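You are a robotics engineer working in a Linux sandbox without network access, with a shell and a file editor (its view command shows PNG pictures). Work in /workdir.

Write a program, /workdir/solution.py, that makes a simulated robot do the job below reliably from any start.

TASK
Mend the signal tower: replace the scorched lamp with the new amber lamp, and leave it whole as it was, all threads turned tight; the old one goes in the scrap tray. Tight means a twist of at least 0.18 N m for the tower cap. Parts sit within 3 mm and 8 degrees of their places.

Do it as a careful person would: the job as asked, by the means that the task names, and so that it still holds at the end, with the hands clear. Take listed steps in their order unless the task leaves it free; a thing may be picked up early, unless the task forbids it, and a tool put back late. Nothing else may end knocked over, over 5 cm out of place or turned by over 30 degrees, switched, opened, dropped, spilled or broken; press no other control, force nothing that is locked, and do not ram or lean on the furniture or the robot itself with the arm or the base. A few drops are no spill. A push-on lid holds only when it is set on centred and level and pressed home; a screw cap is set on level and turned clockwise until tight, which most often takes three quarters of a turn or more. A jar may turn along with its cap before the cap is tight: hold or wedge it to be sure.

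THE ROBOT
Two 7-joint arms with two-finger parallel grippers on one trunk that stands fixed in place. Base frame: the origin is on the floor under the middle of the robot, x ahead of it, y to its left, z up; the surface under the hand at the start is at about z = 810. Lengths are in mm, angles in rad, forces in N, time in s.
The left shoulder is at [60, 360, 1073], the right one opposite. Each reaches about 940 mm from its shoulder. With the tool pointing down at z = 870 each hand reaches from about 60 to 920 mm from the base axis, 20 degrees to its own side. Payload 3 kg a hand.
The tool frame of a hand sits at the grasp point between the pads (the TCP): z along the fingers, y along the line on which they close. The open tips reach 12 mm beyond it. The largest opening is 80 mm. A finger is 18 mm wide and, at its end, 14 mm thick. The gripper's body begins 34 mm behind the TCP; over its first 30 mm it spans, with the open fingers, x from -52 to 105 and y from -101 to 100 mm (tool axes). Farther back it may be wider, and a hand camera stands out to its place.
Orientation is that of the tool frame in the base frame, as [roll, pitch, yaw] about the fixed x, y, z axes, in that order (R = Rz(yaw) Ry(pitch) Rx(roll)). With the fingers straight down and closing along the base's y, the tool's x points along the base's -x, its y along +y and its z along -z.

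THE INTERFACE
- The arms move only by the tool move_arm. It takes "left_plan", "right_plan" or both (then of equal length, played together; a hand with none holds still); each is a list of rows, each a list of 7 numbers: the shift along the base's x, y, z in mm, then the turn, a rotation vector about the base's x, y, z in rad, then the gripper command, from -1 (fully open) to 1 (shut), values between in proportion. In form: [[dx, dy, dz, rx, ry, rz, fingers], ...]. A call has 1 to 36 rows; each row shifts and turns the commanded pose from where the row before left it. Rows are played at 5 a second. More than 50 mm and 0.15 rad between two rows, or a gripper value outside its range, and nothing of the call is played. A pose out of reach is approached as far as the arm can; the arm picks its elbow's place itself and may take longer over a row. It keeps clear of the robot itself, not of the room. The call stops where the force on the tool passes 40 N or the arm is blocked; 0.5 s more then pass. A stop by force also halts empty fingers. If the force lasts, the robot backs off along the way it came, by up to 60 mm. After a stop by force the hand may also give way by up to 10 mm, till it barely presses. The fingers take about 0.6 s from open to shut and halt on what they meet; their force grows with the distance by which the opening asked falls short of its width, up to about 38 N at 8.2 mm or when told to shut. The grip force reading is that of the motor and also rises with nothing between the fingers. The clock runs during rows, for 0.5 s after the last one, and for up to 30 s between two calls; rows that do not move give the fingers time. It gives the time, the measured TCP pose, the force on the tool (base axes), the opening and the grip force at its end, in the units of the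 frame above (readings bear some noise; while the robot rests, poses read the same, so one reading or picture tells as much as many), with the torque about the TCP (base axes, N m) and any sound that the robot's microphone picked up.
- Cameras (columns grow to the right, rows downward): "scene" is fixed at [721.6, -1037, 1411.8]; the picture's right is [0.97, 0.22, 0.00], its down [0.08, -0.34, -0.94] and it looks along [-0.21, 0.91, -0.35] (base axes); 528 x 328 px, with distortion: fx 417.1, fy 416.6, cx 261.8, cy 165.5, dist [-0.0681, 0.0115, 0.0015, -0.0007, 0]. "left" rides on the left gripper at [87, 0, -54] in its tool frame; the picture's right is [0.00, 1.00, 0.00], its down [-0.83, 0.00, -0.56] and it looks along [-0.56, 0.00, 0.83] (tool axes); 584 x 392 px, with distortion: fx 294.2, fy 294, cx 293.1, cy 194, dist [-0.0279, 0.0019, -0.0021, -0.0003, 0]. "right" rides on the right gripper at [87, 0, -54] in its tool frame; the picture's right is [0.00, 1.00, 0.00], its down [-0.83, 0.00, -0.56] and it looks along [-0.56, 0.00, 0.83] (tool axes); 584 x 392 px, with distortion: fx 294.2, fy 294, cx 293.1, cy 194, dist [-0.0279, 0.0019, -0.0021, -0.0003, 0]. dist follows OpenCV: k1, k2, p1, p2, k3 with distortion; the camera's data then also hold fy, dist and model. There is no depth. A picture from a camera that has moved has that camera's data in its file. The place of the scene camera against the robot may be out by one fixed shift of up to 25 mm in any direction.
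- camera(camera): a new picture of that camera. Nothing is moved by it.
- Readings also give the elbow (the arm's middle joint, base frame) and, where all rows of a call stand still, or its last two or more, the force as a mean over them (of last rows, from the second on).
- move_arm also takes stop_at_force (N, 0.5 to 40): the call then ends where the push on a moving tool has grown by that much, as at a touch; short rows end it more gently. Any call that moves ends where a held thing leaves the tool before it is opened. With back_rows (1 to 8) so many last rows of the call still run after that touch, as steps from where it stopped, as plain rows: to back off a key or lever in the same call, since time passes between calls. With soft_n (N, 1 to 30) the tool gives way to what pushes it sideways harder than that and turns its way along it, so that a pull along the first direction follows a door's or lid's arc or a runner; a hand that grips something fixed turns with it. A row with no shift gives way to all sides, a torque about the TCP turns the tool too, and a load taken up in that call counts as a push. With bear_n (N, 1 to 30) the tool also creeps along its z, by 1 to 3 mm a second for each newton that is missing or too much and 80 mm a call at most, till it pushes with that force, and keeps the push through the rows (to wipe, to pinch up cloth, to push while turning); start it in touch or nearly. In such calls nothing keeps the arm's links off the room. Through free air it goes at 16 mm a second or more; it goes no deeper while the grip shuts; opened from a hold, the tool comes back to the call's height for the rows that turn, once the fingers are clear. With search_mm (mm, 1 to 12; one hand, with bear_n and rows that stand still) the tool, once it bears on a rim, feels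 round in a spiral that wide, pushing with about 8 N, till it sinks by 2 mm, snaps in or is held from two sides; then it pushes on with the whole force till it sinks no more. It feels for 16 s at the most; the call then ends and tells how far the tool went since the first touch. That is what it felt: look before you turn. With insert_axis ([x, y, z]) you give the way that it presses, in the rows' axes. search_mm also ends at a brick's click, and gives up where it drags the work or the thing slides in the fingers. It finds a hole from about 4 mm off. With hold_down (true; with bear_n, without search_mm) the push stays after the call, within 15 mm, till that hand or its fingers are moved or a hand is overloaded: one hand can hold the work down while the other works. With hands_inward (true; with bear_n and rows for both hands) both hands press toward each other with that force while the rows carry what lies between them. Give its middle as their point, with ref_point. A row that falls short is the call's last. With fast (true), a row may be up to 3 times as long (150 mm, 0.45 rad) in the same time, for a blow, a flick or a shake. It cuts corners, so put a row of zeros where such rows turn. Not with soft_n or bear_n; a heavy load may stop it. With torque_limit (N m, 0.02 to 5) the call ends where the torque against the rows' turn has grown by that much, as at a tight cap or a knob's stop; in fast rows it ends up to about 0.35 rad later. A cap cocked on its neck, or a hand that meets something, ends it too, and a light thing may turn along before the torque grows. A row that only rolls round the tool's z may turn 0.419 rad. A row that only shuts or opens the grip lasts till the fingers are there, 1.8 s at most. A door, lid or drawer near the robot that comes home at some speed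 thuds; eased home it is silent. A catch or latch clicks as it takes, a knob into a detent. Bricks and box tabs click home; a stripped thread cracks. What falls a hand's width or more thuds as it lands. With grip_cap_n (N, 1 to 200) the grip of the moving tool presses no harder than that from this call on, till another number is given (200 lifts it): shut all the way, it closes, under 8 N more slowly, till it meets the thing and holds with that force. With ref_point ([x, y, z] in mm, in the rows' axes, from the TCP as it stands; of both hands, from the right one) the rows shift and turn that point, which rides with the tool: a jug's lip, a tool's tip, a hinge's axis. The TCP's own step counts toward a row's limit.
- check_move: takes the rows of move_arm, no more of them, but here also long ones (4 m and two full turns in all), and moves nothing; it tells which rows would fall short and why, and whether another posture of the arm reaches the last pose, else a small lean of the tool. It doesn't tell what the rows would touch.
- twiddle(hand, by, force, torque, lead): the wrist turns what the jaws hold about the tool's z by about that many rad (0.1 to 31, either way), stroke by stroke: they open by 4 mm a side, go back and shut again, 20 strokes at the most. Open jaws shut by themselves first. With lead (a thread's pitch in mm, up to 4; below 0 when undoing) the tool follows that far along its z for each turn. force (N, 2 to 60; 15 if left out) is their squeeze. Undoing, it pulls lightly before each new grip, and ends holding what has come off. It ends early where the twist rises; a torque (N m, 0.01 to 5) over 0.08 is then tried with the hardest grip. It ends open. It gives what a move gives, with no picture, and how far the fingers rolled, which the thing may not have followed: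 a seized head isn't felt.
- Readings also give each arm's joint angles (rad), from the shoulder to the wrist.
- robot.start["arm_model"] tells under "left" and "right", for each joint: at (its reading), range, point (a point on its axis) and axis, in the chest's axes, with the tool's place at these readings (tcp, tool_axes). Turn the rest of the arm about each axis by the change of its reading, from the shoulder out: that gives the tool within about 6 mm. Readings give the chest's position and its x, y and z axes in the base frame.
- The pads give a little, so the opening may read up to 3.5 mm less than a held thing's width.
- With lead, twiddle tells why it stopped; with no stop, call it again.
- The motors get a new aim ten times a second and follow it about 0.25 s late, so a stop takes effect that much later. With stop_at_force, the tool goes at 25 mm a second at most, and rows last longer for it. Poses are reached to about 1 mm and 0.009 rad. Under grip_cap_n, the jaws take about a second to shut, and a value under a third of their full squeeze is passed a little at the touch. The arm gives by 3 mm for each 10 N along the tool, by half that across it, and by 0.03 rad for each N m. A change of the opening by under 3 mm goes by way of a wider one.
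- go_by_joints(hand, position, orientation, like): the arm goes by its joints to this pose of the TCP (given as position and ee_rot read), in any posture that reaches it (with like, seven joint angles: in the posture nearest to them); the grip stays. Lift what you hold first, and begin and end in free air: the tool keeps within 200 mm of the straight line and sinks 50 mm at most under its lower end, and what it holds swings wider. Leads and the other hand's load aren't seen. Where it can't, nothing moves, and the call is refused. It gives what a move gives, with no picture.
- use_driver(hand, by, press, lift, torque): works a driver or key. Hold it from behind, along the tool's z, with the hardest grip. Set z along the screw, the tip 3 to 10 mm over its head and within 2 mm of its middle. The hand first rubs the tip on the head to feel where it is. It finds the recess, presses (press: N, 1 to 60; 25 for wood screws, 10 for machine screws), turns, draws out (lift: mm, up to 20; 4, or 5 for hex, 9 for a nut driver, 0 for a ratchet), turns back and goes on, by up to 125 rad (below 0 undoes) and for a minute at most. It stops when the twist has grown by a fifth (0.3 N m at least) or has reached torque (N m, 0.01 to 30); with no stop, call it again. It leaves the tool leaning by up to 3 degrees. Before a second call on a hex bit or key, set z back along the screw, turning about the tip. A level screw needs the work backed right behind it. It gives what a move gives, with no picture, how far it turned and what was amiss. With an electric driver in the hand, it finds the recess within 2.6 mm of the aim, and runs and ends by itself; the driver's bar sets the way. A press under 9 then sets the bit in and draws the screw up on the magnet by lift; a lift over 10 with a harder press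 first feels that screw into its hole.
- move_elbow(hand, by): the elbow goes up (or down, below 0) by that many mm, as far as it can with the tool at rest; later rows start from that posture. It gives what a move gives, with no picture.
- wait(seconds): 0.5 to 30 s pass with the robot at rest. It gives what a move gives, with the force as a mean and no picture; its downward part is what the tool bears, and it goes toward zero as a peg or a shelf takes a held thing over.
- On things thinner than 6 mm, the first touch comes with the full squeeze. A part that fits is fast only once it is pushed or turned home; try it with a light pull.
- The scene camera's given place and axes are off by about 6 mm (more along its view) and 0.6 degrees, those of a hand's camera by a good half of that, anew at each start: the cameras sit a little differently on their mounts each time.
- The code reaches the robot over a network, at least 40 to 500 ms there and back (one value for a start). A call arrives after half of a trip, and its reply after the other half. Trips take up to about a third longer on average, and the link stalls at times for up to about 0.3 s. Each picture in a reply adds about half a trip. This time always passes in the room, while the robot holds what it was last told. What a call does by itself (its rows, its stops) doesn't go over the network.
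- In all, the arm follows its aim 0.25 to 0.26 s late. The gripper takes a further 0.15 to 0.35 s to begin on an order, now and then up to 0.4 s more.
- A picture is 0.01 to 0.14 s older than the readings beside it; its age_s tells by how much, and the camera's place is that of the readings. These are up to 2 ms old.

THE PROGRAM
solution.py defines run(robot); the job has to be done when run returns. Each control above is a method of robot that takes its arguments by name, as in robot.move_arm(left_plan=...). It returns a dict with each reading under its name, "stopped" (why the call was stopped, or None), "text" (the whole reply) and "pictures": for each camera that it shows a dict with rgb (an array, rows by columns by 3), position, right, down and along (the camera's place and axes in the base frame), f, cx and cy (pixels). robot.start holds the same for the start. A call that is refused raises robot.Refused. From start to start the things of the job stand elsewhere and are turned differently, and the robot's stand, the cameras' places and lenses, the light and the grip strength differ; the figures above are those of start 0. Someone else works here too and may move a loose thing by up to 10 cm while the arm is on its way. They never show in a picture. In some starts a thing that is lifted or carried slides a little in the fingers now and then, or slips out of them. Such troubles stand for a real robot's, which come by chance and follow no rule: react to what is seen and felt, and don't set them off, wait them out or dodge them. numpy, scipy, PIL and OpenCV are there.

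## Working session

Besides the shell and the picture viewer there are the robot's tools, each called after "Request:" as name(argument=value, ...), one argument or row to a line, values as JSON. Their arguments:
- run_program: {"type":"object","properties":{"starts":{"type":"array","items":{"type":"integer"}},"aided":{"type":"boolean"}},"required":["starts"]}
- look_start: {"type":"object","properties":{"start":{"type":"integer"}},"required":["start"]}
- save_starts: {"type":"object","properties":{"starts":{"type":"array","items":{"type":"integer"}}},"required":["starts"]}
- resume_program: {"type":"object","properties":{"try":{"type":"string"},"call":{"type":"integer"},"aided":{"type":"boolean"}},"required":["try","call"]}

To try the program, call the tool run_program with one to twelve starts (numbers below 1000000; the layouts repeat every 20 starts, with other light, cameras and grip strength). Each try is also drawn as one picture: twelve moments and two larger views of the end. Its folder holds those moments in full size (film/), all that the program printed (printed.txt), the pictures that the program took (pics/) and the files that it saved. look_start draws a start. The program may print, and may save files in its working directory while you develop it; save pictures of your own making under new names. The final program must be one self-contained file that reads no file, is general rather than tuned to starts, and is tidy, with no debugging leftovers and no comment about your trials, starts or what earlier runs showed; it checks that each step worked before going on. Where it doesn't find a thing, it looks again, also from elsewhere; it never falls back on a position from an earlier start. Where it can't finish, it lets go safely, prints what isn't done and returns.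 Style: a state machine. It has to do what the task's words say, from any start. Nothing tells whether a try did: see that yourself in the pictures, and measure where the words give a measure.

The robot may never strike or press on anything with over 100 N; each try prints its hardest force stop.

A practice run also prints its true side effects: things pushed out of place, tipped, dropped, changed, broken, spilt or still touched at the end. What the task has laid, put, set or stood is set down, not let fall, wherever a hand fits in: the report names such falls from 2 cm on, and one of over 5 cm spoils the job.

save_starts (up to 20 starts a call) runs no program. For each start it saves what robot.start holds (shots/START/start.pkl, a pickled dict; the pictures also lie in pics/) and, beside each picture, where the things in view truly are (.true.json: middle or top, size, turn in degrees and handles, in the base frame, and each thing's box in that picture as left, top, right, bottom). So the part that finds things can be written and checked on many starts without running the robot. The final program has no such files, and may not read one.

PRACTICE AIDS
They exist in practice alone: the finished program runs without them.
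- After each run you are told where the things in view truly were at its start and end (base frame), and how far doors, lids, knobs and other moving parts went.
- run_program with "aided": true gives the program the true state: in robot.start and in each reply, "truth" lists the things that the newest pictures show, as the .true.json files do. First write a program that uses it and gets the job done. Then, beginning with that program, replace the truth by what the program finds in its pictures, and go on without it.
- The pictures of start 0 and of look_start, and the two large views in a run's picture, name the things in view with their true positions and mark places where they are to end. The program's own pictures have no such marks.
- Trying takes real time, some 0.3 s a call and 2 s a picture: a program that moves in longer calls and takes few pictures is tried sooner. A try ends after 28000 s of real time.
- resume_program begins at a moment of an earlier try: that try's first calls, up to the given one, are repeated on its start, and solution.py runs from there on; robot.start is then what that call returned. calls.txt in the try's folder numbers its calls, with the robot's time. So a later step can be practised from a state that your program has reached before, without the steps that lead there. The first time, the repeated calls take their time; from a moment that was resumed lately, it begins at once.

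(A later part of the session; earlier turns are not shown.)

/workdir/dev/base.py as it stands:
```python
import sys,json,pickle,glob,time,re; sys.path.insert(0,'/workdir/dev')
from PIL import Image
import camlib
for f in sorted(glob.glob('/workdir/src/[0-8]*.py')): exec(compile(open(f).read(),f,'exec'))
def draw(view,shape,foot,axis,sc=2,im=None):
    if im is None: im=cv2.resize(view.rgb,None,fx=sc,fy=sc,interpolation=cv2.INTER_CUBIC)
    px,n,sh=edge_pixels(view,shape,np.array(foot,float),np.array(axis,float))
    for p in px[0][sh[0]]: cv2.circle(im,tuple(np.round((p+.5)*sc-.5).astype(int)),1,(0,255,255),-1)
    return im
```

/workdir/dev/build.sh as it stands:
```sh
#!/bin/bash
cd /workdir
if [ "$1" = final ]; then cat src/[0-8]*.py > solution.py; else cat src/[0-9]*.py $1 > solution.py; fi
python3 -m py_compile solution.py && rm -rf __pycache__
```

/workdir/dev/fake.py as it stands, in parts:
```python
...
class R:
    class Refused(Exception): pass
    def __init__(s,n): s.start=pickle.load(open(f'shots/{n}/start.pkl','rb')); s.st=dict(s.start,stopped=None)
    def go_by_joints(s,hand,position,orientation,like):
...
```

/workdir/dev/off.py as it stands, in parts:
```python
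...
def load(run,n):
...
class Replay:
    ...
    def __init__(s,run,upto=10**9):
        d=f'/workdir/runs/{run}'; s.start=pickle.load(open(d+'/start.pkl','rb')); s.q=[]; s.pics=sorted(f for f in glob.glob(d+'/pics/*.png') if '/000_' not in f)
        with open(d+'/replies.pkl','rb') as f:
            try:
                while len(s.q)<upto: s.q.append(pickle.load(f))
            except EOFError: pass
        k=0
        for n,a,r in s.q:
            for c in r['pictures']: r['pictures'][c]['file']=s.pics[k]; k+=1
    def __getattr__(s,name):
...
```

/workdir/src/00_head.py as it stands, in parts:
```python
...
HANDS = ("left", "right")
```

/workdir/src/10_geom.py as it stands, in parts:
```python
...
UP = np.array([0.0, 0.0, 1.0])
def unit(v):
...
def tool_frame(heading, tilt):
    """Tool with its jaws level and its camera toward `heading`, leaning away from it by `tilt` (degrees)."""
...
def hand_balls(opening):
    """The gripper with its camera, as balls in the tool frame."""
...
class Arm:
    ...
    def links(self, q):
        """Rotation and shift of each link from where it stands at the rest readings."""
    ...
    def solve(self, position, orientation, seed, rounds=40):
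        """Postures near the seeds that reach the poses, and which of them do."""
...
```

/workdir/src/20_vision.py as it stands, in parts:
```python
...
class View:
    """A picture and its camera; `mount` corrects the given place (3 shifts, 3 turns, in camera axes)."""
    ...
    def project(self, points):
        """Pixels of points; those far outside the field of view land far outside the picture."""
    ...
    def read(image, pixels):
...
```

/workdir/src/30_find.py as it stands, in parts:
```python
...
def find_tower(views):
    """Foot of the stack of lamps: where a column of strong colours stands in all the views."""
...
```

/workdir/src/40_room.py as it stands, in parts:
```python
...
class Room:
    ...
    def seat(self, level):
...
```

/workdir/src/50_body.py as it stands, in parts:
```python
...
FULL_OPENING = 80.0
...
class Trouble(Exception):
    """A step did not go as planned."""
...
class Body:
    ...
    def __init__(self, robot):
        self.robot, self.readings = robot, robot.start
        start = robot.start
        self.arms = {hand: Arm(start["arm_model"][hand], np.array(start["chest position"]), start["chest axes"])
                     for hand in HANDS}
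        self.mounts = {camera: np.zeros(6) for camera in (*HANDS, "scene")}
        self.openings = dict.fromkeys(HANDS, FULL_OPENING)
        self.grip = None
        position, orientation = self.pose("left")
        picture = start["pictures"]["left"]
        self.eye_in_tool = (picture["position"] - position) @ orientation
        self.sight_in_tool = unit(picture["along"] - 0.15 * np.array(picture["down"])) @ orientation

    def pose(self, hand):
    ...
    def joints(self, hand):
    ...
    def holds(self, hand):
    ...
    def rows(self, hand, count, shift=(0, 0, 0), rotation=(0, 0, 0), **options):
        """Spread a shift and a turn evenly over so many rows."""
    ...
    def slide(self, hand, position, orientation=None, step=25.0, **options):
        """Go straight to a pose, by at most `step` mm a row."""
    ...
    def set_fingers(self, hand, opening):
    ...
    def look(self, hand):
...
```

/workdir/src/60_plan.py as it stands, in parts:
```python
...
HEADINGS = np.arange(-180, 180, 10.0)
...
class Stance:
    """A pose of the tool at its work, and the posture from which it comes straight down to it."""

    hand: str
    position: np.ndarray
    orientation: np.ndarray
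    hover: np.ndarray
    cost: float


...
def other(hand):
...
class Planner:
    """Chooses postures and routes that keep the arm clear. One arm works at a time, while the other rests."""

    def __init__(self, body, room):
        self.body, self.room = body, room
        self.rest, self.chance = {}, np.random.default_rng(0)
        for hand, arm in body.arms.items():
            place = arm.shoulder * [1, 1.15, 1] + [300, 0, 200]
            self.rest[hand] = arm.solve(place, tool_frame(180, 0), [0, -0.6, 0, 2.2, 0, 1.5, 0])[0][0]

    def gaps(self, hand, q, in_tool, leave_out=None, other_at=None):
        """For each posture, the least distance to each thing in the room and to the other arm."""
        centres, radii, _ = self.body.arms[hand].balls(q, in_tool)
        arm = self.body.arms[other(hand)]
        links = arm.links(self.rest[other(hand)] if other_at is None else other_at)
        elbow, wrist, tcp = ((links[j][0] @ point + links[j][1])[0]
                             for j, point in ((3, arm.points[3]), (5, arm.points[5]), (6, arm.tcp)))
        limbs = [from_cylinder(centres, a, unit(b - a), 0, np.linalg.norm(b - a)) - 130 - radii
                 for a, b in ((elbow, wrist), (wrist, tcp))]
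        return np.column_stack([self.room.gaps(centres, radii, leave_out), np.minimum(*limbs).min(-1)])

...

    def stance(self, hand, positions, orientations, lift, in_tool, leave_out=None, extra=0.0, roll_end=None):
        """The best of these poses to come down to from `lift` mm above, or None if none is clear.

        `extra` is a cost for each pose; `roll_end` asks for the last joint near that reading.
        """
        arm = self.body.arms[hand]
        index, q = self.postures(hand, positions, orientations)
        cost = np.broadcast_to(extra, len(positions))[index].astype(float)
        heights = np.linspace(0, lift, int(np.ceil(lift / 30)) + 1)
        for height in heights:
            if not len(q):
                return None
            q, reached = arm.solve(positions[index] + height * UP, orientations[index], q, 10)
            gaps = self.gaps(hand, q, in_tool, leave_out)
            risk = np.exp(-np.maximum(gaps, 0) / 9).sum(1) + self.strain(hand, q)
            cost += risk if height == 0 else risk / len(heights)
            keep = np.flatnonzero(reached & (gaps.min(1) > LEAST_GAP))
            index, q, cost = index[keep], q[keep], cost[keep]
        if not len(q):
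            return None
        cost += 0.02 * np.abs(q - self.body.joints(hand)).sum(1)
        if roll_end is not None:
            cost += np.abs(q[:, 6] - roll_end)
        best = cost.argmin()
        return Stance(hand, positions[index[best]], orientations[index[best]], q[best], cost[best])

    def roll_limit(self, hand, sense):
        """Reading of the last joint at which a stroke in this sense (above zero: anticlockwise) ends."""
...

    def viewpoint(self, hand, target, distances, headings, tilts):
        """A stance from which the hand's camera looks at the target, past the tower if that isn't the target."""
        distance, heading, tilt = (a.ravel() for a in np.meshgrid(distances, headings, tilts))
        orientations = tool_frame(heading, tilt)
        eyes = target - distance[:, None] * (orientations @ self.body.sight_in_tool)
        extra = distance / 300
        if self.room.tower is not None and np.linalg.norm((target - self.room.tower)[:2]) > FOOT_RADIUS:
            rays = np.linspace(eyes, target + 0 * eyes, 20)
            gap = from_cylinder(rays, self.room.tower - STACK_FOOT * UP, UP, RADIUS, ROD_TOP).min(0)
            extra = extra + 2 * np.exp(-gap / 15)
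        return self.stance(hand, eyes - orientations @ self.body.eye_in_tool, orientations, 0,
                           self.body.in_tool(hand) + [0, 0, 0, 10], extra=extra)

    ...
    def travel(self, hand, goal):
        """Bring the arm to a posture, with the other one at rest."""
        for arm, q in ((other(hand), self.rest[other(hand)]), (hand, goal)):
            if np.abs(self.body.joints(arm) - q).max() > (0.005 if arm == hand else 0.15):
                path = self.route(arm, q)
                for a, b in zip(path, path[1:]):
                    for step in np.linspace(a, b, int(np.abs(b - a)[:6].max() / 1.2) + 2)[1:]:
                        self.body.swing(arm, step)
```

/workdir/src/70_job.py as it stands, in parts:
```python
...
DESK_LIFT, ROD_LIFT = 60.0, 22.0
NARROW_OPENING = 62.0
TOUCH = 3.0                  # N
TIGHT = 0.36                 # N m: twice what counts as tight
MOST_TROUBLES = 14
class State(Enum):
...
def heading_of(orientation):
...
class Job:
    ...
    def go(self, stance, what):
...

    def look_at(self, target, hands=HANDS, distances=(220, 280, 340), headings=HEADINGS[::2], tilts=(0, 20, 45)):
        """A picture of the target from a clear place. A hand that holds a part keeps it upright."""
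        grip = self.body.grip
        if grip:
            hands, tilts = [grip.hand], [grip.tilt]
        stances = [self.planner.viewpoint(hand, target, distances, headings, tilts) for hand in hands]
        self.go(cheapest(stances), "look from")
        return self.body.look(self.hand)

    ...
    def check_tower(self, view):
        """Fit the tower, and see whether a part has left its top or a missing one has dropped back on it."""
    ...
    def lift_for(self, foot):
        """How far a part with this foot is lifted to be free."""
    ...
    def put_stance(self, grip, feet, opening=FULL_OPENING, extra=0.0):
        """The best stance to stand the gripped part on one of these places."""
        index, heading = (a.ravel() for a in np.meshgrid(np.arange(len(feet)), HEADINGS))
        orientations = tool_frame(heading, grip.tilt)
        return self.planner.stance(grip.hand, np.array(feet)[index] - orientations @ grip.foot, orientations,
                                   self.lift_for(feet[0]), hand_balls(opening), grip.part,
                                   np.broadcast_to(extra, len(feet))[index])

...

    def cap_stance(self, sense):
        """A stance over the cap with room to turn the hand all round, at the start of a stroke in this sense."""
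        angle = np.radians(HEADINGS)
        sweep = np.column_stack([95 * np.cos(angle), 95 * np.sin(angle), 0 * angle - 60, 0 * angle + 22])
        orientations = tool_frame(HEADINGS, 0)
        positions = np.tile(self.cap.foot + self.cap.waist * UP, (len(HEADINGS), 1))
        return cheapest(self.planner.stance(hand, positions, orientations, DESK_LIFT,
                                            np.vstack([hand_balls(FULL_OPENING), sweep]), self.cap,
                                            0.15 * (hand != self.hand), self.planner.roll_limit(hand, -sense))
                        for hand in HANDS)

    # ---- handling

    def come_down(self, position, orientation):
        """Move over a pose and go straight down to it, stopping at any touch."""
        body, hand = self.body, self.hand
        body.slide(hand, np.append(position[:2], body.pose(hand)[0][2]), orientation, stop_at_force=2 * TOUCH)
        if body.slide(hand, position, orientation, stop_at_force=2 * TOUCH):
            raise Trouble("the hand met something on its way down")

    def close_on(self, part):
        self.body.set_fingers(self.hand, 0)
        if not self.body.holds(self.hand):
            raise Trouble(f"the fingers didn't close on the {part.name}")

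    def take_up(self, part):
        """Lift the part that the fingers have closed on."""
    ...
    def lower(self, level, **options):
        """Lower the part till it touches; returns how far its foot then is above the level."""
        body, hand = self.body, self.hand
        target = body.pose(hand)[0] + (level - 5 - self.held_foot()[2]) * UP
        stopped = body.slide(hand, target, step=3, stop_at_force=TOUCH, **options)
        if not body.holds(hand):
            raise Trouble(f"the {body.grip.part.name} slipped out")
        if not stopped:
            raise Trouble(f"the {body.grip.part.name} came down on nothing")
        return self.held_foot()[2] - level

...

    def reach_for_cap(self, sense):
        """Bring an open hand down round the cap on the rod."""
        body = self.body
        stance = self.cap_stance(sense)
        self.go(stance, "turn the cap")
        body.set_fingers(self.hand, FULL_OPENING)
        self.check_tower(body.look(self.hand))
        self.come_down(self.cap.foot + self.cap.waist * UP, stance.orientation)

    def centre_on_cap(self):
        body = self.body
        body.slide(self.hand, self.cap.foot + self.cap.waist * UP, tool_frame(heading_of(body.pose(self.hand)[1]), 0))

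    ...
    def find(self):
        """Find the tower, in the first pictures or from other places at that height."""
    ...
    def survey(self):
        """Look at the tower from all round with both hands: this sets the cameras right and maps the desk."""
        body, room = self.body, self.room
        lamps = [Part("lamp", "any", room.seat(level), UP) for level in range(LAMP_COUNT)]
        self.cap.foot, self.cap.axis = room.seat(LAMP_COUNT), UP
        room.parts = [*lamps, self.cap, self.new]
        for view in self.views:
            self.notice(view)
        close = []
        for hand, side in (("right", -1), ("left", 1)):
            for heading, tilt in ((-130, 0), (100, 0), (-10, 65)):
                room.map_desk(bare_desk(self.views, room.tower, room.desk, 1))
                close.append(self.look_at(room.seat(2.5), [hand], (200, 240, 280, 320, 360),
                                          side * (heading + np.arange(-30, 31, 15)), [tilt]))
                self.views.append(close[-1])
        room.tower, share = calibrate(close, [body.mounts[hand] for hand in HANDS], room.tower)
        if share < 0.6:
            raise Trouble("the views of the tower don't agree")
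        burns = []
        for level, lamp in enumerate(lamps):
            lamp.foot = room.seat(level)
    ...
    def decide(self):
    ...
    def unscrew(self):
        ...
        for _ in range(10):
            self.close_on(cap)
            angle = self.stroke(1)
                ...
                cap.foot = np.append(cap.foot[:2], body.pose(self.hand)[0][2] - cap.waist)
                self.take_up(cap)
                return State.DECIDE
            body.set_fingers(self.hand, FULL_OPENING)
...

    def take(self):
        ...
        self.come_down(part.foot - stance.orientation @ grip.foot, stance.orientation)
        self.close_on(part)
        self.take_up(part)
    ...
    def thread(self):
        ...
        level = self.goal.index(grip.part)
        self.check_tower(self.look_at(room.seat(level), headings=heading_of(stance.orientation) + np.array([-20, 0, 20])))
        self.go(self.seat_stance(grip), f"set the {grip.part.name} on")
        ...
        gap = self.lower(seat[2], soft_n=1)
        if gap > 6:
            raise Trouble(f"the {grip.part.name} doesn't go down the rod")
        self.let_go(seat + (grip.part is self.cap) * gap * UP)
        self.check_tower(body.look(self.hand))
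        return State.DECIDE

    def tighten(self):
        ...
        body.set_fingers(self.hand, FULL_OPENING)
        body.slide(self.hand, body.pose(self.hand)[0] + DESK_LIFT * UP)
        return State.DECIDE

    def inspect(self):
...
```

```bash
cd /workdir; cut -c1-150 runs/013_start3/printed.txt | grep -v "  J \|  C \| parts: \|^\[.*M l 1 \[0. 0. 0.\] r0.00" | sed -n '10,175p' | sed -e 's/ r0.0[01] -> / > /' -e 's/stop_a=6.0//' -e 's/ (left hand): the force on.*//'
```

```text
[ 28   68s]    mounts {'left': [-0.7, -2.3, -4.8, -3.6, 2.3, -8.8], 'right': [-1.5, 0.3, -5.0, -0.7, -0.6, -6.9]} ['blue lamp', 'green lamp', 'new lam
[ 28   68s] UNSCREW 
[ 28   69s]   go turn the cap left h-20 t0 cost 0.58
[ 33   80s]    tower [630.  129.4 895.1] [ 0.  -0.6  0.6] standing:0.76 standing:0.56
[ 34   80s]   M l 1 [ 0.4 -0.1  0. ] > [629.6, 129.5, 1123.2] F [-0.3, 0.3, -0.3] Mz 0.03 w 79.8  
[ 35   81s]   M l 3 [  0.4  -0.1 -60.1] > [630.6, 130.6, 1062.9] F [-0.4, 0.3, 0.5] Mz 0.02 w 79.8  
[ 37   89s]   M l 13 [-0.   0.   0.7] r4.68 -> [630.0, 130.2, 1063.8] F [-2.8, 2.0, 1.1] Mz -0.04 w 49.1  
[ 38   91s]   M l 2 [0. 0. 0.] > [630.0, 130.2, 1063.8] F [0.3, -0.2, 0.1] Mz 0.02 w 49.1 soft_n=1 
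[ 39   94s]   M l 5 [0. 0. 5.] > [630.0, 130.2, 1063.8] F [-1.4, 0.5, -0.7] Mz 0.04 w 49.1 stop_a=4.0 in row 3
[ 41   97s]   M l 13 [0. 0. 0.] r4.68 -> [630.1, 130.2, 1064.5] F [-0.6, 1.6, 0.2] Mz 0.01 w 80.1  
[ 42   97s]   M l 1 [-0.1 -0.8 -0.7] > [629.5, 129.4, 1063.6] F [-0.8, -0.2, -0.1] Mz -0.01 w 80.1  
[ 44  105s]   M l 12 [ 0.  -0.   0.7] r4.67 -> [629.7, 129.4, 1064.3] F [1.1, 0.2, 0.8] Mz 0.03 w 49.3  
[ 45  106s]   M l 2 [0. 0. 0.] > [629.7, 129.4, 1064.3] F [0.2, 1.1, 1.1] Mz 0.01 w 49.3 soft_n=1 
[ 46  109s]   M l 5 [0. 0. 5.] > [629.7, 129.4, 1064.3] F [0.1, -0.8, 0.2] Mz 0.02 w 49.3 stop_a=4.0 in row 4
[ 48  111s]   M l 12 [0. 0. 0.] r4.67 -> [630.0, 128.9, 1064.2] F [0.1, -1.0, -0.9] Mz 0.05 w 80.1  
[ 49  112s]   M l 1 [0.  0.5 0.4] > [630.1, 128.7, 1065.1] F [-0.3, 0.0, -0.5] Mz 0.01 w 80.1  
[ 51  119s]   M l 12 [ 0.  -0.   0.7] r4.68 -> [629.7, 129.3, 1065.6] F [-1.3, -0.5, -2.1] Mz 0.04 w 49.1  
[ 52  121s]   M l 2 [0. 0. 0.] > [629.7, 129.3, 1065.6] F [0.1, -0.1, 0.2] Mz -0.01 w 49.1 soft_n=1 
[ 53  123s]   M l 5 [0. 0. 5.] > [629.7, 129.3, 1065.6] F [-1.3, -0.9, -0.5] Mz 0.0 w 49.1 stop_a=4.0 in row 3
[ 55  125s]   M l 12 [0. 0. 0.] r4.68 -> [630.0, 129.8, 1065.3] F [-0.3, -0.4, -0.5] Mz 0.02 w 79.8  
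[ 56  126s]   M l 1 [ 0.  -0.4 -0. ] > [630.0, 128.5, 1065.4] F [-0.1, 0.4, 0.5] Mz 0.01 w 79.8  
[ 58  132s]   M l 12 [-0.  -0.   0.7] r4.67 -> [629.7, 129.5, 1065.7] F [-1.1, 2.8, 0.1] Mz 0.03 w 49.1  
[ 59  133s]   M l 2 [0. 0. 0.] > [629.6, 129.5, 1065.7] F [0.0, 1.5, -0.2] Mz -0.01 w 49.1 soft_n=1 
[ 60  135s]   M l 5 [0. 0. 5.] > [629.6, 129.5, 1065.7] F [-1.1, 0.1, 0.1] Mz 0.0 w 49.1 stop_a=4.0 in row 3
[ 62  137s]   M l 12 [0. 0. 0.] r4.67 -> [629.4, 130.2, 1065.8] F [1.0, 0.3, -0.8] Mz -0.03 w 79.9  
[ 63  137s]   M l 1 [ 0.6 -0.8  0.2] > [630.3, 129.3, 1065.7] F [1.1, -0.5, -0.7] Mz -0.01 w 79.9  
[ 65  144s]   M l 12 [0.  0.  0.7] r4.67 -> [630.1, 129.5, 1067.2] F [-2.3, -0.6, -0.4] Mz 0.01 w 49.2  
[ 66  145s]   M l 2 [0. 0. 0.] > [630.0, 129.6, 1066.9] F [-0.4, -0.1, 0.2] Mz -0.02 w 49.2 soft_n=1 
[ 67  147s]   M l 5 [0. 0. 5.] > [630.3, 129.5, 1071.3] F [0.1, 0.2, -0.1] Mz -0.02 w 49.2 stop_a=4.0 
[ 68  148s]   M l 4 [ 0.   0.  30.3] > [630.6, 129.7, 1101.9] F [0.0, 0.4, -0.4] Mz 0.03 w 49.2 soft_n=2 
[ 68  148s] PARK 
[ 68  149s]   go set a part down left h-110 t0 cost 0.67
[ 72  156s]    grip [ 1.  -0.  15.8] tilt -0.6 err [-0.6 -1.6  0.5] tilt 1.1/1 held:0.79
[ 73  158s]   M l 1 [  0.6   0.5 -10.4] r0.02 -> [553.0, 276.7, 876.4] F [0.1, 0.4, 0.0] Mz 0.02 w 49.2  
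[ 74  162s]   M l 19 [  0.    0.  -55.5] > [551.9, 276.2, 825.9] F [1.6, -0.1, -0.7] Mz -0.01 w 49.2 stop_a=3.0 in row 19 (left hand): the forc
[ 76  164s]   M l 3 [ 0.  0. 60.] > [551.3, 276.7, 886.3] F [0.0, 0.1, 0.4] Mz -0.01 w 79.9  
[ 78  165s] TAKE red lamp
[ 78  179s]   go take the red lamp left h-140 t0 cost 0.46
[ 82  187s]    tower [629.5 128.9 895.1] [-0.5 -1.1 -0.4] standing:0.86 standing:0.58
[ 83  187s]   M l 1 [-0.4 -0.4  0. ] > [630.1, 129.4, 1112.9] F [-0.1, 0.1, 0.7] Mz -0.01 w 79.9  
[ 84  189s]   M l 4 [ -0.6  -0.5 -76.8] > [628.8, 129.1, 1036.3] F [0.0, 0.2, -0.5] Mz 0.02 w 79.9  
[ 86  193s]   M l 10 [ 0.   0.  76.5] > [629.0, 129.2, 1113.6] F [-0.3, 0.1, -1.3] Mz 0.02 w 48.8 soft_n=2 
[ 86  193s] PARK 
[ 86  193s]   go set a part down left h150 t0 cost 0.24
[ 90  200s]    grip [-1.6  0.  27. ] tilt 0.2 err [-0.2  0.3  0. ] tilt 0.1/0 held:0.96
[ 91  201s]   M l 1 [ -0.8   0.7 -10.4] > [674.3, 373.1, 887.1] F [-0.3, 0.0, -0.3] Mz -0.03 w 48.8  
[ 92  205s]   M l 19 [  0.   0. -55.] > [675.8, 372.4, 837.1] F [0.1, 0.2, 0.5] Mz -0.01 w 48.8 stop_a=3.0 in row 19
[ 94  207s]   M l 3 [ 0.  0. 60.] > [675.6, 372.6, 897.6] F [0.6, 0.6, 0.1] Mz -0.03 w 79.9  
[ 96  209s] TAKE scorched lamp
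[ 96  219s]   go take the scorched lamp left h80 t46 cost 0.50
[101  228s]    tower [629.2 128.8 895.1] [-0.8 -1.2 -0.4] standing:0.97 standing:0.25
[102  229s]   M l 1 [-0.2  0.2  0. ] > [629.3, 128.6, 1112.7] F [0.3, -0.4, -0.9] Mz 0.01 w 79.9  
[103  231s]   M l 5 [  -0.1    0.2 -114.6] > [630.6, 129.2, 998.3] F [0.1, -1.0, -0.2] Mz 0.02 w 79.9  
[105  236s]   M l 15 [  0.    0.  114.5] > [630.6, 129.6, 1112.1] F [-0.6, 0.0, 0.0] Mz -0.02 w 48.5 soft_n=2 
[105  236s] SCRAP 
[105  236s]   go look from left h0 t46 cost 0.90
[109  242s]   go set a part down left h10 t46 cost 0.79
[112  246s]    grip [-18.9   0.   18.1] tilt 46.1 err [-0.7 -0.5  0.2] tilt 0.3/0 held:0.92
[113  247s]   M l 1 [ -0.3  -0.  -10.7] > [638.8, -100.9, 889.8] F [1.0, 0.3, -0.7] Mz -0.02 w 48.5  
[114  250s]   M l 19 [  0.    0.  -54.7] > [638.9, -100.0, 840.7] F [0.1, -0.7, 0.5] Mz 0.02 w 48.5 stop_a=3.0 in row 19 (left hand): the force
[116  252s]   M l 3 [ 0.  0. 60.] > [638.2, -101.2, 900.2] F [-0.3, -0.3, -0.6] Mz -0.03 w 61.7  
[119  255s] TAKE new lamp
[119  261s]   go take the new lamp left h30 t46 cost 0.53
[122  267s] TAKE new lamp
[122  276s]   go take the new lamp left h50 t46 cost 0.46
[126  282s]   M l 1 [ 0.2 -0.2  0. ] > [501.9, 157.6, 897.3] F [0.3, -0.4, 0.8] Mz -0.02 w 79.6  
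[127  283s]   M l 3 [  0.2  -0.1 -60.2] > [501.2, 157.4, 836.7] F [-0.8, 0.3, -0.4] Mz 0.02 w 79.6  
[129  285s]   M l 3 [ 0.  0. 60.] > [502.0, 158.7, 896.0] F [1.3, 0.1, 0.0] Mz 0.03 w 49.7  
[129  285s] THREAD 
[129  285s]   go look from left h60 t46 cost 0.81
[133  290s]    tower [629.6 129.  895.1] [-0.4 -1.  -0.4] standing:0.87 standing:0.28
[133  291s]   go set the new lamp on left h70 t46 cost 0.43
[137  296s]    grip [-17.9   0.   18.8] tilt 45.9 err [-0.3 -1.3  1.1] tilt 0.2/0 held:0.94
[138  298s]   M l 1 [ -0.1  -0.7 -19. ] > [630.7, 127.3, 1092.5] F [-0.3, 0.9, -1.2] Mz -0.02 w 49.7  
[139  300s]   M l 34 [   0.     0.  -100.5] > [630.5, 127.3, 1082.2] F [-0.2, -0.2, 1.4] Mz 0.0 w 49.7 stop_a=3.0 soft_n=1 in row 5 (left hand)
THREAD: the new lamp doesn't go down the rod
[139  300s] RECOVER 
[140  302s]   M l 6 [ 0.   0.  41.4] > [630.6, 127.2, 1124.3] F [-1.2, 0.2, -0.4] Mz 0.05 w 49.7 soft_n=2 
[140  302s]   go look from left h60 t46 cost 0.91
[144  308s]    tower [629.5 129.  895.1] [-0.5 -1.  -0.4] standing:0.89 standing:0.41
[144  309s] THREAD 
[144  309s]   go look from left h60 t46 cost 0.77
[147  316s]    tower [629.4 128.9 895.1] [-0.6 -1.1 -0.4] standing:0.89 standing:0.30
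[147  317s]   go set the new lamp on left h80 t46 cost 0.43
[151  327s]    grip [-17.7  -0.   18.6] tilt 45.8 err [-0.6 -1.2  1. ] tilt 0.2/0 held:0.91
[152  330s]   M l 1 [  0.   1. -18.] > [629.6, 126.8, 1093.8] F [-0.2, 0.9, -0.6] Mz 0.0 w 49.7  
[153  340s]   M l 35 [   0.     0.  -102.1] > [629.8, 127.6, 997.7] F [0.6, 0.0, 1.4] Mz 0.02 w 49.7 stop_a=3.0 soft_n=1 in row 35 (left hand):
[155  344s]   M l 5 [  0.    0.  114.5] > [628.5, 128.7, 1112.9] F [-0.5, 0.5, 0.2] Mz 0.01 w 79.6  
[157  348s]    tower [629.6 128.2 895.1] [-0.4 -1.8 -0.4] standing:0.97 standing:0.25
[157  348s] TAKE red lamp
[157  355s]   go take the red lamp left h140 t0 cost 0.25
[163  366s]   M l 1 [-0.1  0.2  0. ] > [676.5, 370.7, 896.8] F [0.0, -0.2, 0.2] Mz -0.01 w 79.6  
[164  369s]   M l 3 [ -0.2   0.2 -59.7] > [676.3, 371.4, 837.1] F [0.3, 0.0, -0.4] Mz 0.0 w 79.6  
[166  373s]   M l 3 [ 0.  0. 60.] > [676.7, 371.6, 897.2] F [0.0, -0.2, -0.1] Mz 0.0 w 49.8  
[166  373s] THREAD 
[166  373s]   go look from left h150 t-0 cost 0.79
[170  382s]    tower [629.5 128.6 895.1] [-0.5 -1.4 -0.4] standing:0.91 standing:0.52
[170  382s]   go set the red lamp on left h150 t-0 cost 0.42
[173  389s]    grip [ 0.  -0.  27.2] tilt 0.1 err [-0.4 -0.3  0.2] tilt 0.2/0 held:0.92
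[174  392s]   M l 1 [ -0.   -0.1 -18.1] > [628.7, 128.3, 1095.7] F [0.6, 0.3, 0.0] Mz 0.04 w 49.8  
[175  396s]   M l 22 [  0.    0.  -64.4] > [629.0, 128.7, 1083.0] F [0.3, -0.4, 0.6] Mz 0.01 w 49.8 stop_a=3.0 soft_n=1 in row 6 (left hand): t
THREAD: the red lamp doesn't go down the rod
[175  396s] RECOVER 
[176  399s]   M l 6 [ 0.   0.  40.6] > [629.2, 128.5, 1124.1] F [-0.5, 0.8, -0.9] Mz 0.02 w 49.8 soft_n=2 
[176  400s]   go look from left h160 t0 cost 0.88
[179  406s]    tower [629.3 128.6 895.1] [-0.7 -1.4 -0.4] standing:0.92 standing:0.49
[179  406s] THREAD 
[179  407s]   go look from left h160 t0 cost 0.75
[182  414s]    tower [629.4 128.5 895.1] [-0.6 -1.5 -0.4] standing:0.93 standing:0.56
[182  414s]   go set the red lamp on left h160 t0 cost 0.42
[185  421s]    grip [-0.  -0.  26.9] tilt 0.2 err [-0.3 -0.3  0.6] tilt 0.2/0 held:0.93
[186  424s]   M l 1 [ -0.3  -0.2 -18.6] > [629.7, 129.5, 1094.5] F [0.4, 1.0, -0.4] Mz -0.03 w 49.8  
[187  427s]   M l 22 [  0.    0.  -63.6] > [629.4, 129.4, 1082.7] F [1.6, 2.0, 0.2] Mz 0.02 w 49.8 stop_a=3.0 soft_n=1 in row 6 (left hand): th
THREAD: the red lamp doesn't go down the rod
[187  427s] RECOVER 
[188  429s]   M l 6 [ 0.   0.  40.9] > [629.2, 129.1, 1124.3] F [-0.2, -0.6, -0.9] Mz -0.01 w 49.8 soft_n=2 
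[188  429s]   go look from left h160 t0 cost 0.88
[191  435s]    tower [629.4 128.7 895.1] [-0.6 -1.3 -0.4] standing:0.90 standing:0.50
[191  435s] THREAD 
[191  436s]   go look from left h160 t0 cost 0.75
[194  441s]    tower [629.6 128.6 895.1] [-0.4 -1.4 -0.4] standing:0.91 standing:0.55
[194  441s]   go set the red lamp on left h160 t0 cost 0.44
[197  448s]    grip [-0.2 -0.  27.3] tilt 0.1 err [ 0.4 -0.1 -0.2] tilt 0.2/0 held:0.94
[198  451s]   M l 1 [  0.1  -0.3 -17.8] > [629.7, 128.7, 1093.5] F [-0.1, -0.1, -1.1] Mz -0.01 w 49.8  
[199  460s]   M l 21 [  0.    0.  -62.2] > [629.9, 129.4, 1036.5] F [-0.1, -0.2, 0.1] Mz -0.04 w 49.8 stop_a=3.0 soft_n=1 in row 21 (left hand)
[201  465s]   M l 4 [ 0.   0.  76.5] > [629.9, 128.9, 1112.5] F [0.1, 0.9, -0.7] Mz -0.04 w 79.7  
[203  468s]    tower [629.2 128.5 895.1] [-0.8 -1.5 -0.4] standing:0.89 standing:0.58
[203  468s] TAKE cap
[203  475s]   go take the cap left h160 t0 cost 0.64
[208  487s]   M l 1 [-0.3  0.6  0. ] > [551.1, 276.3, 886.0] F [-0.8, -0.2, -0.5] Mz 0.0 w 79.7  
[209  490s]   M l 3 [  0.5  -0.3 -60. ] > [551.2, 275.3, 826.6] F [0.5, -0.2, -0.8] Mz -0.01 w 79.7  
[211  495s]   M l 3 [ 0.  0. 60.] > [551.4, 276.2, 885.5] F [-0.2, -0.1, -0.3] Mz -0.02 w 49.2  
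[211  495s] THREAD 
[211  495s]   go look from left h150 t-0 cost 0.78
[215  506s]    tower [629.1 128.4 895.1] [-0.9 -1.6 -0.4] standing:0.89 standing:0.61
[215  507s]   go set the cap on left h150 t-0 cost 0.18
[218  514s]    grip [-0.   0.  15.9] tilt -0.5 err [-0.7  0.3  0.3] tilt 0.6/0 held:0.81
[219  518s]   M l 1 [ -0.2   0.1 -18.7] > [628.9, 128.9, 1082.9] F [-0.2, 0.6, -0.2] Mz -0.02 w 49.2  
[220  521s]   M l 9 [  0.    0.  -24.9] > [629.2, 129.4, 1072.2] F [-0.4, -0.5, -0.4] Mz 0.02 w 49.2 stop_a=3.0 soft_n=1 in row 6 (left hand): 
THREAD: the cap doesn't go down the rod
[220  521s] RECOVER 
[221  525s]   M l 7 [ 0.   0.  51.4] > [628.9, 129.4, 1122.8] F [-0.4, 0.0, -0.2] Mz 0.01 w 49.2 soft_n=2 
[221  525s]   go look from left h160 t-0 cost 0.88
[224  531s]    tower [629.1 128.5 895.1] [-0.9 -1.5 -0.4] standing:0.91 standing:0.62
[224  531s] THREAD 
[224  532s]   go look from left h160 t-0 cost 0.74
[227  540s]    tower [629.2 128.4 895.1] [-0.8 -1.6 -0.4] standing:0.90 standing:0.61
[227  540s]   go set the cap on left h160 t-0 cost 0.19
[230  548s]    grip [ 0.1 -0.  16. ] tilt -0.4 err [-1.   0.4  0.4] tilt 0.1/0 held:0.77
[231  550s]   M l 1 [  0.2   0.1 -17.8] > [629.4, 128.8, 1083.6] F [-0.7, 0.5, -0.4] Mz -0.02 w 49.2  
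[232  554s]   M l 9 [  0.    0.  -25.5] > [629.6, 128.9, 1072.0] F [-0.7, 0.9, 0.3] Mz -0.01 w 49.2 stop_a=3.0 soft_n=1 in row 6 (left hand): t
THREAD: the cap doesn't go down the rod
[232  554s] RECOVER 
[233  558s]   M l 7 [ 0.   0.  51.6] > [629.2, 128.6, 1124.1] F [0.4, 0.4, -0.5] Mz -0.03 w 49.2 soft_n=2 
[233  558s]   go look from left h160 t-0 cost 0.88
[236  564s]    tower [629.1 128.3 895.1] [-0.9 -1.7 -0.4] standing:0.91 standing:0.60
[236  564s] THREAD 
[236  564s]   go look from left h160 t-0 cost 0.74
[239  572s]    tower [629.  128.5 895.1] [-1.  -1.5 -0.4] standing:0.91 standing:0.61
[239  572s]   go set the cap on left h160 t-0 cost 0.19
[242  579s]    grip [ 0.1 -0.  16.2] tilt -0.5 err [-1.   0.   0.5] tilt 0.2/0 held:0.79
[243  582s]   M l 1 [  0.   -0.5 -17.9] > [628.1, 128.2, 1082.7] F [-0.6, -0.5, 0.2] Mz 0.04 w 49.2  
[244  586s]   M l 9 [  0.    0.  -24.4] > [628.9, 129.2, 1071.7] F [0.3, 1.0, 1.0] Mz 0.03 w 49.2 stop_a=3.0 soft_n=1 in row 6 (left hand): the
THREAD: the cap doesn't go down the rod
[244  586s] RECOVER 
[245  590s]   M l 7 [ 0.   0.  51.9] > [628.5, 128.9, 1123.8] F [0.2, 0.2, -0.6] Mz 0.0 w 49.2 soft_n=2 
```

```bash
cd /workdir; ls runs/013_start3/pics | grep png | head -12; python3 - <<'EOF'
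from PIL import Image
import glob
fs=sorted(glob.glob('/workdir/runs/013_start3/pics/*.png'))
fs=[f for f in fs if '/000_' not in f]
a=Image.open(fs[2]).convert('RGB').crop((180,20,410,392)).resize((575,930),Image.BICUBIC)
b=Image.open(fs[5]).convert('RGB').crop((180,20,410,392)).resize((575,930),Image.BICUBIC)
M=Image.new('RGB',(1150,930)); M.paste(a,(0,0)); M.paste(b,(575,0)); M.save('dev/m.png')
EOF
```

```text
000_left.png
000_right.png
000_scene.png
005_right.png
009_right.png
018_right.png
026_left.png
030_left.png
036_left.png
043_left.png
092_left.png
099_left.png
```

View /workdir/dev/m.png

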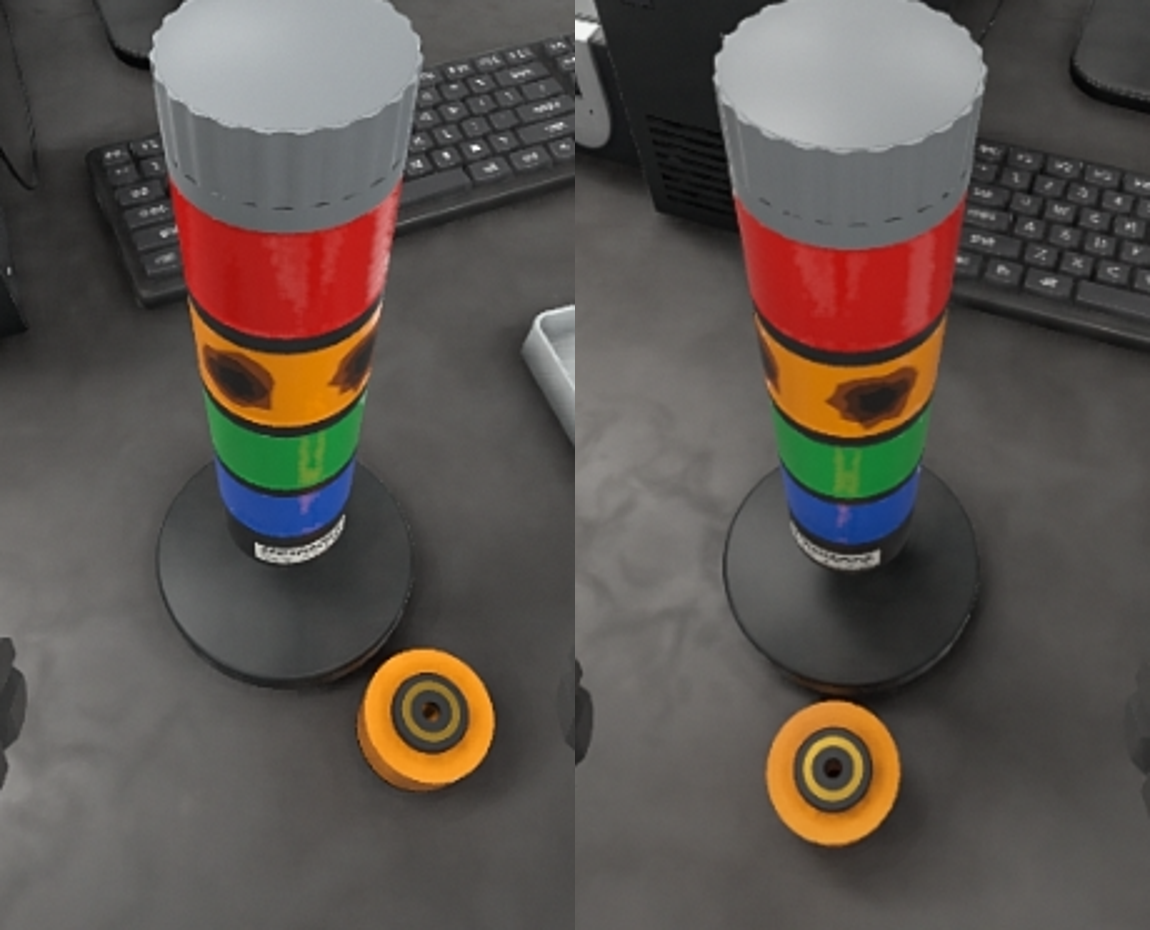

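```bash
cd /workdir; python3 - <<'EOF'
exec(open('dev/off.py').read())
ims=[]
for n in (3,7,11):
    s=pickle.load(open(f'shots/{n}/start.pkl','rb'))
    v=View(s['pictures']['scene'],np.zeros(6))
    t=[x for x in json.load(open(glob.glob(f'shots/{n}/pics/*scene.true.json')[0])) if x['name']=='blue lamp'][0] if 0 else None
    f=find_tower([v])
    if f is None: continue
    c=v.project(f); x,y=c.astype(int); sc=8
    im=cv2.resize((255*(v.rgb[y-25:y+45,x-30:x+30]/255.)**0.55).astype(np.uint8),None,fx=sc,fy=sc,interpolation=cv2.INTER_CUBIC)
    tow=unit((v.eye-f)*[1,1,0])
    for dz in range(0,-90,-10):
        p=v.project(f+dz*UP+25*np.cross(UP,tow)); q=((p-[x-30,y-25]+.5)*sc).astype(int)
        cv2.circle(im,tuple(q),2,(255,255,0),-1); cv2.putText(im,str(895+dz),(q[0]+10,q[1]+4),0,.4,(255,255,0))
    ims.append(im)
Image.fromarray(np.hstack(ims)).save('dev/m.png')
EOF
```

```text
(no output)
```

View /workdir/dev/m.png

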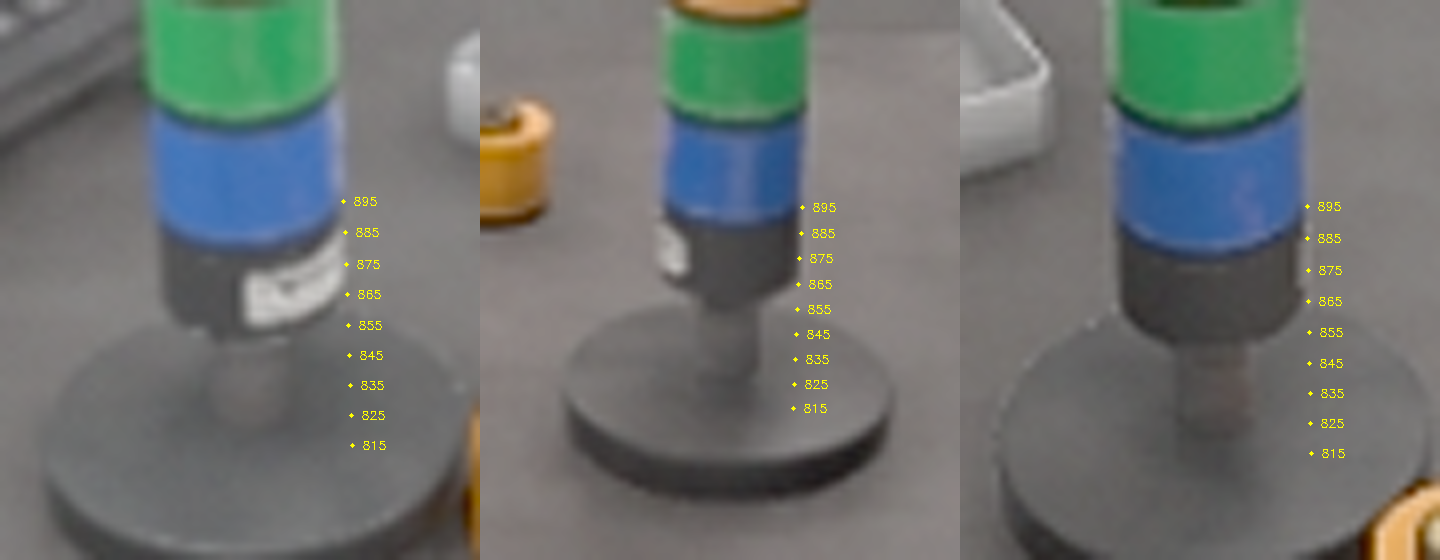

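```bash
cd /workdir; python3 - <<'EOF'
p='src/60_plan.py'; s=open(p).read()
s=s.replace('''"""A pose of the tool at its work, and the posture from which it comes straight down to it."""''','''"""A pose of the tool at its work, and the posture from which it goes straight to it."""''')
s=s.replace('''One arm works at a time, while the other rests."""''','''One arm moves at a time, while the other is parked."""''')
s=s.replace('''            self.rest[hand] = arm.solve(place, tool_frame(180, 0), [0, -0.6, 0, 2.2, 0, 1.5, 0])[0][0]
''','''            self.rest[hand] = arm.solve(place, tool_frame(180, 0), [0, -0.6, 0, 2.2, 0, 1.5, 0])[0][0]

    def parked(self, hand):
        """Where an arm stays while the other one works: at rest, unless it steadies the tower."""
        return self.body.joints(hand) if hand == self.body.steadying else self.rest[hand]
''')
s=s.replace("arm.links(self.rest[other(hand)] if other_at is None else other_at)","arm.links(self.parked(other(hand)) if other_at is None else other_at)")
s=s.replace('''    def stance(self, hand, positions, orientations, lift, in_tool, leave_out=None, extra=0.0, roll_end=None):
        """The best of these poses to come down to from `lift` mm above, or None if none is clear.
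''','''    def stance(self, hand, positions, orientations, run_in, in_tool, leave_out=None, extra=0.0, roll_end=None):
        """The best of these poses to go straight to from the offset `run_in`, or None if none is clear.
''')
s=s.replace('''        heights = np.linspace(0, lift, int(np.ceil(lift / 30)) + 1)
        for height in heights:
            if not len(q):
                return None
            q, reached = arm.solve(positions[index] + height * UP, orientations[index], q, 10)
''','''        shares = np.linspace(0, 1, int(np.ceil(np.linalg.norm(run_in, axis=-1).max() / 30)) + 1)
        for share in shares:
            if not len(q):
                return None
            q, reached = arm.solve((positions + share * run_in)[index], orientations[index], q, 10)
''')
s=s.replace("cost += risk if height == 0 else risk / len(heights)","cost += risk if share == 0 else risk / len(shares)")
s=s.replace('''    def viewpoint(self, hand, target, distances, headings, tilts):''','''    def viewpoint(self, hand, target, distances, tilts, best_heading=None):''')
s=s.replace('''np.meshgrid(distances, headings, tilts))''','''np.meshgrid(distances, HEADINGS[::2], tilts))''')
s=s.replace('''        extra = distance / 300
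''','''        extra = distance / 300 + np.abs(tilt - tilts[0]) / 100
        if best_heading is not None:
            extra = extra + (1 - np.cos(np.radians(heading - best_heading))) * 3
''')
s=s.replace("eyes - orientations @ self.body.eye_in_tool, orientations, 0,","eyes - orientations @ self.body.eye_in_tool, orientations, 0 * UP,")
s=s.replace('''with the other one at rest."""
        for arm, q in ((other(hand), self.rest[other(hand)]), (hand, goal)):''','''with the other one parked."""
        for arm, q in ((other(hand), self.parked(other(hand))), (hand, goal)):''')
open(p,'w').write(s)

p='src/50_body.py'; s=open(p).read()
s=s.replace('''        self.grip = None
''','''        self.grip = None             # the part that is being carried
        self.steadying = None        # the hand that is round the tower's housing
''')
open(p,'w').write(s)

p='src/70_job.py'; s=open(p).read()
s=s.replace('''distances=(220, 280, 340), headings=HEADINGS[::2], tilts=(0, 20, 45)):''','''distances=(220, 280, 340), tilts=(20, 0, 45), heading=None):''')
s=s.replace("self.planner.viewpoint(hand, target, distances, headings, tilts)","self.planner.viewpoint(hand, target, distances, tilts, heading)")
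s=s.replace("self.lift_for(feet[0]), hand_balls(opening)","self.lift_for(feet[0]) * UP, hand_balls(opening)")
old=s[s.index("    def cap_stance(self, sense):"):s.index("    # ---- handling")]
new='''    def cap_stance(self, hand, sense):
        """A stance over the cap with room to turn the hand all round, at the start of a stroke in this sense."""
        angle = np.radians(HEADINGS)
        sweep = np.column_stack([95 * np.cos(angle), 95 * np.sin(angle), 0 * angle - 60, 0 * angle + 22])
        positions = np.tile(self.cap.foot + self.cap.waist * UP, (len(HEADINGS), 1))
        return self.planner.stance(hand, positions, tool_frame(HEADINGS, 0), DESK_LIFT * UP,
                                   np.vstack([hand_balls(FULL_OPENING), sweep]), self.cap,
                                   roll_end=self.planner.roll_limit(hand, -sense))

    def housing_stance(self, hand):
        """A stance with the fingers round the housing under the lamps."""
        orientations = tool_frame(*(a.ravel() for a in np.meshgrid(HEADINGS, HOUSING_TILTS)))
        back = -unit(orientations[:, :, 2] * [1, 1, 0])
        return self.planner.stance(hand, self.room.tower - HOUSING_WAIST * UP + 4 * back, orientations,
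                                   HOUSING_RUN_IN * back, hand_balls(FULL_OPENING))

'''
s=s.replace(old,new)
s=s.replace("NARROW_OPENING = 62.0\n","NARROW_OPENING = 62.0\nHOUSING_WAIST, HOUSING_RUN_IN, HOUSING_TILTS = 12.0, 90.0, (78, 83, 88)\n")
old=s[s.index("    def reach_for_cap(self, sense):"):s.index("    def centre_on_cap(self):")]
new='''    def steady_tower(self, stance):
        """Grip the tower's housing, so that it can't turn along with the cap."""
        body, room = self.body, self.room
        offset = stance.position - room.tower
        self.go(stance, "steady the tower")
        body.set_fingers(self.hand, FULL_OPENING)
        self.check_tower(body.look(self.hand))
        if np.linalg.norm(room.tower + offset - stance.position) > 8:
            raise Trouble("the tower has been moved")
        body.steadying = self.hand
        if body.slide(self.hand, room.tower + offset, stance.orientation, stop_at_force=2 * TOUCH):
            raise Trouble("the hand met something on its way to the housing")
        self.close_on("housing")

    def release_tower(self):
        body, hand = self.body, self.body.steadying
        if hand:
            body.set_fingers(hand, FULL_OPENING)
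            position, orientation = body.pose(hand)
            body.slide(hand, position - HOUSING_RUN_IN * unit(orientation[:, 2] * [1, 1, 0]), stop_at_force=2 * TOUCH)
            body.steadying = None

    def reach_for_cap(self, sense):
        """Steady the tower with one hand, and bring the other one down round the cap, open."""
        body = self.body
        pairs = [(self.cap_stance(hand, sense), self.housing_stance(other(hand))) for hand in HANDS]
        pairs = [pair for pair in pairs if all(pair)]
        if not pairs:
            raise Trouble("no clear places for one hand at the cap and the other at the housing")
        turner, holder = min(pairs, key=lambda pair: pair[0].cost + pair[1].cost)
        self.steady_tower(holder)
        stance = self.cap_stance(turner.hand, sense)
        self.go(stance, "turn the cap")
        body.set_fingers(self.hand, FULL_OPENING)
        if not self.check_tower(body.look(self.hand)):
            raise Trouble("the cap isn't on the tower")
        self.come_down(self.cap.foot + self.cap.waist * UP, stance.orientation)

'''
s=s.replace(old,new)
s=s.replace('''    def close_on(self, part):''','''    def close_on(self, name):''').replace('''close on the {part.name}")''','''close on the {name}")''')
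s=s.replace("self.close_on(cap)","self.close_on(cap.name)").replace("self.close_on(part)","self.close_on(part.name)")
s=s.replace('''            for heading, tilt in ((-130, 0), (100, 0), (-10, 65)):''','''            for heading, tilts in ((-130, (0, 20)), (100, (0, 20)), (-10, (65, 45))):''')
s=s.replace('''                close.append(self.look_at(room.seat(2.5), [hand], (200, 240, 280, 320, 360),
                                          side * (heading + np.arange(-30, 31, 15)), [tilt]))''','''                close.append(self.look_at(room.seat(2.5), [hand], (200, 240, 280, 320, 360), tilts, side * heading))''')
s=s.replace('''                self.take_up(cap)
''','''                self.release_tower()
                self.take_up(cap)
''')
s=s.replace("headings=heading_of(stance.orientation) + np.array([-20, 0, 20])))","heading=heading_of(stance.orientation)))")
s=s.replace('''        if gap > 6:
''','''        if gap > 6:
            body.rows(self.hand, 2, bear_n=4, search_mm=6, insert_axis=[0, 0, -1])
            gap = self.lower(seat[2], soft_n=1)
        if gap > 6:
''')
s=s.replace('''        body.slide(self.hand, body.pose(self.hand)[0] + DESK_LIFT * UP)
        return State.DECIDE''','''        body.slide(self.hand, body.pose(self.hand)[0] + DESK_LIFT * UP)
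        self.release_tower()
        return State.DECIDE''')
s=s.replace('''        if not body.holds(hand):
            body.grip = None
        if body.grip is None:''','''        self.release_tower()
        if not body.holds(hand):
            body.grip = None
        if body.grip is None:''')
open(p,'w').write(s)
EOF
cat > dev/e7.py <<'EOF'

def _experiment(job):
    job.find(); job.survey(); job.decide()
EOF
dev/build.sh dev/e7.py; python3 dev/fake.py 1 2 2>&1 | tail -30
```

```text
 J right [ 696.    6. 1121.] [ 0.65  0.4   0.04  1.58 -1.06  1.03 -1.35]
 J right [ 614.   30. 1044.] [ 0.54  0.24  0.15  2.04 -1.81  0.66 -0.98]
 J right [ 591. -332. 1230.] [ 0.25 -0.26  0.03  2.13 -0.93  1.17 -0.54]
 J right [ 360. -414. 1273.] [-0.04 -0.76 -0.08  2.23 -0.06  1.67 -0.1 ]
 J left [ 599.  274. 1280.] [ 0.21 -0.02 -0.04  1.55 -0.03  1.61  0.53]
 J left [ 728.   28. 1117.] [ 0.46  0.73 -0.    0.88  0.    1.54  1.16]
 J left [ 728.   30. 1117.] [ 0.46  0.72 -0.    0.89  0.    1.53 -0.94]
 J left [ 693.   30. 1152.] [ 0.48  0.56  0.    1.06 -0.    1.52 -0.91]
 J left [ 728.   99. 1127.] [ 0.41  0.35  0.13  1.61 -0.96  1.06 -0.91]
 J left [ 614.   30. 1044.] [ 0.34  0.15  0.26  2.15 -1.93  0.6  -0.91]
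26.357020616531372
{'left': array([-0.03802133, -0.76075587, -0.08422034,  2.22689348, -0.05837149,
        1.67373413, -0.10475821]), 'right': array([-0.03784613, -0.76104885, -0.08396802,  2.22689455, -0.05822499,
        1.67382448, -0.10477058])} 2.127347230911255
 J left [ 360.  414. 1273.] [-0.04 -0.76 -0.08  2.23 -0.06  1.67 -0.1 ]
 J right [ 736.  -12. 1110.] [ 0.6   0.71 -0.37  1.    0.59  1.43  1.65]
 J right [ 658.   58. 1145.] [ 0.75  0.55 -0.08  1.14 -0.31  1.39 -1.71]
 J right [ 693.   58. 1110.] [ 0.72  0.68 -0.09  1.03 -0.29  1.37 -1.74]
 J right [ 658.   58. 1145.] [ 0.75  0.55 -0.08  1.14 -0.31  1.39 -1.71]
 J right [ 693.    6. 1121.] [ 0.65  0.39  0.04  1.59 -1.06  1.03 -1.34]
 J right [ 612.   29. 1044.] [ 0.54  0.23  0.16  2.04 -1.81  0.66 -0.97]
 J right [ 590. -332. 1229.] [ 0.25 -0.26  0.04  2.14 -0.93  1.17 -0.54]
 J right [ 360. -414. 1273.] [-0.04 -0.76 -0.08  2.23 -0.06  1.67 -0.1 ]
 J left [ 597.  275. 1278.] [ 0.21 -0.03 -0.04  1.57 -0.03  1.6   0.53]
 J left [ 727.   31. 1117.] [ 0.46  0.7  -0.    0.92 -0.    1.52  1.16]
 J left [ 728.   31. 1117.] [ 0.46  0.72 -0.    0.89 -0.    1.53 -0.94]
 J left [ 693.   31. 1153.] [ 0.48  0.56  0.    1.06 -0.    1.52 -0.92]
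 J left [ 727.   99. 1127.] [ 0.41  0.35  0.13  1.61 -0.96  1.06 -0.91]
 J left [ 612.   29. 1044.] [ 0.34  0.14  0.27  2.16 -1.93  0.6  -0.9 ]
26.331839561462402
```

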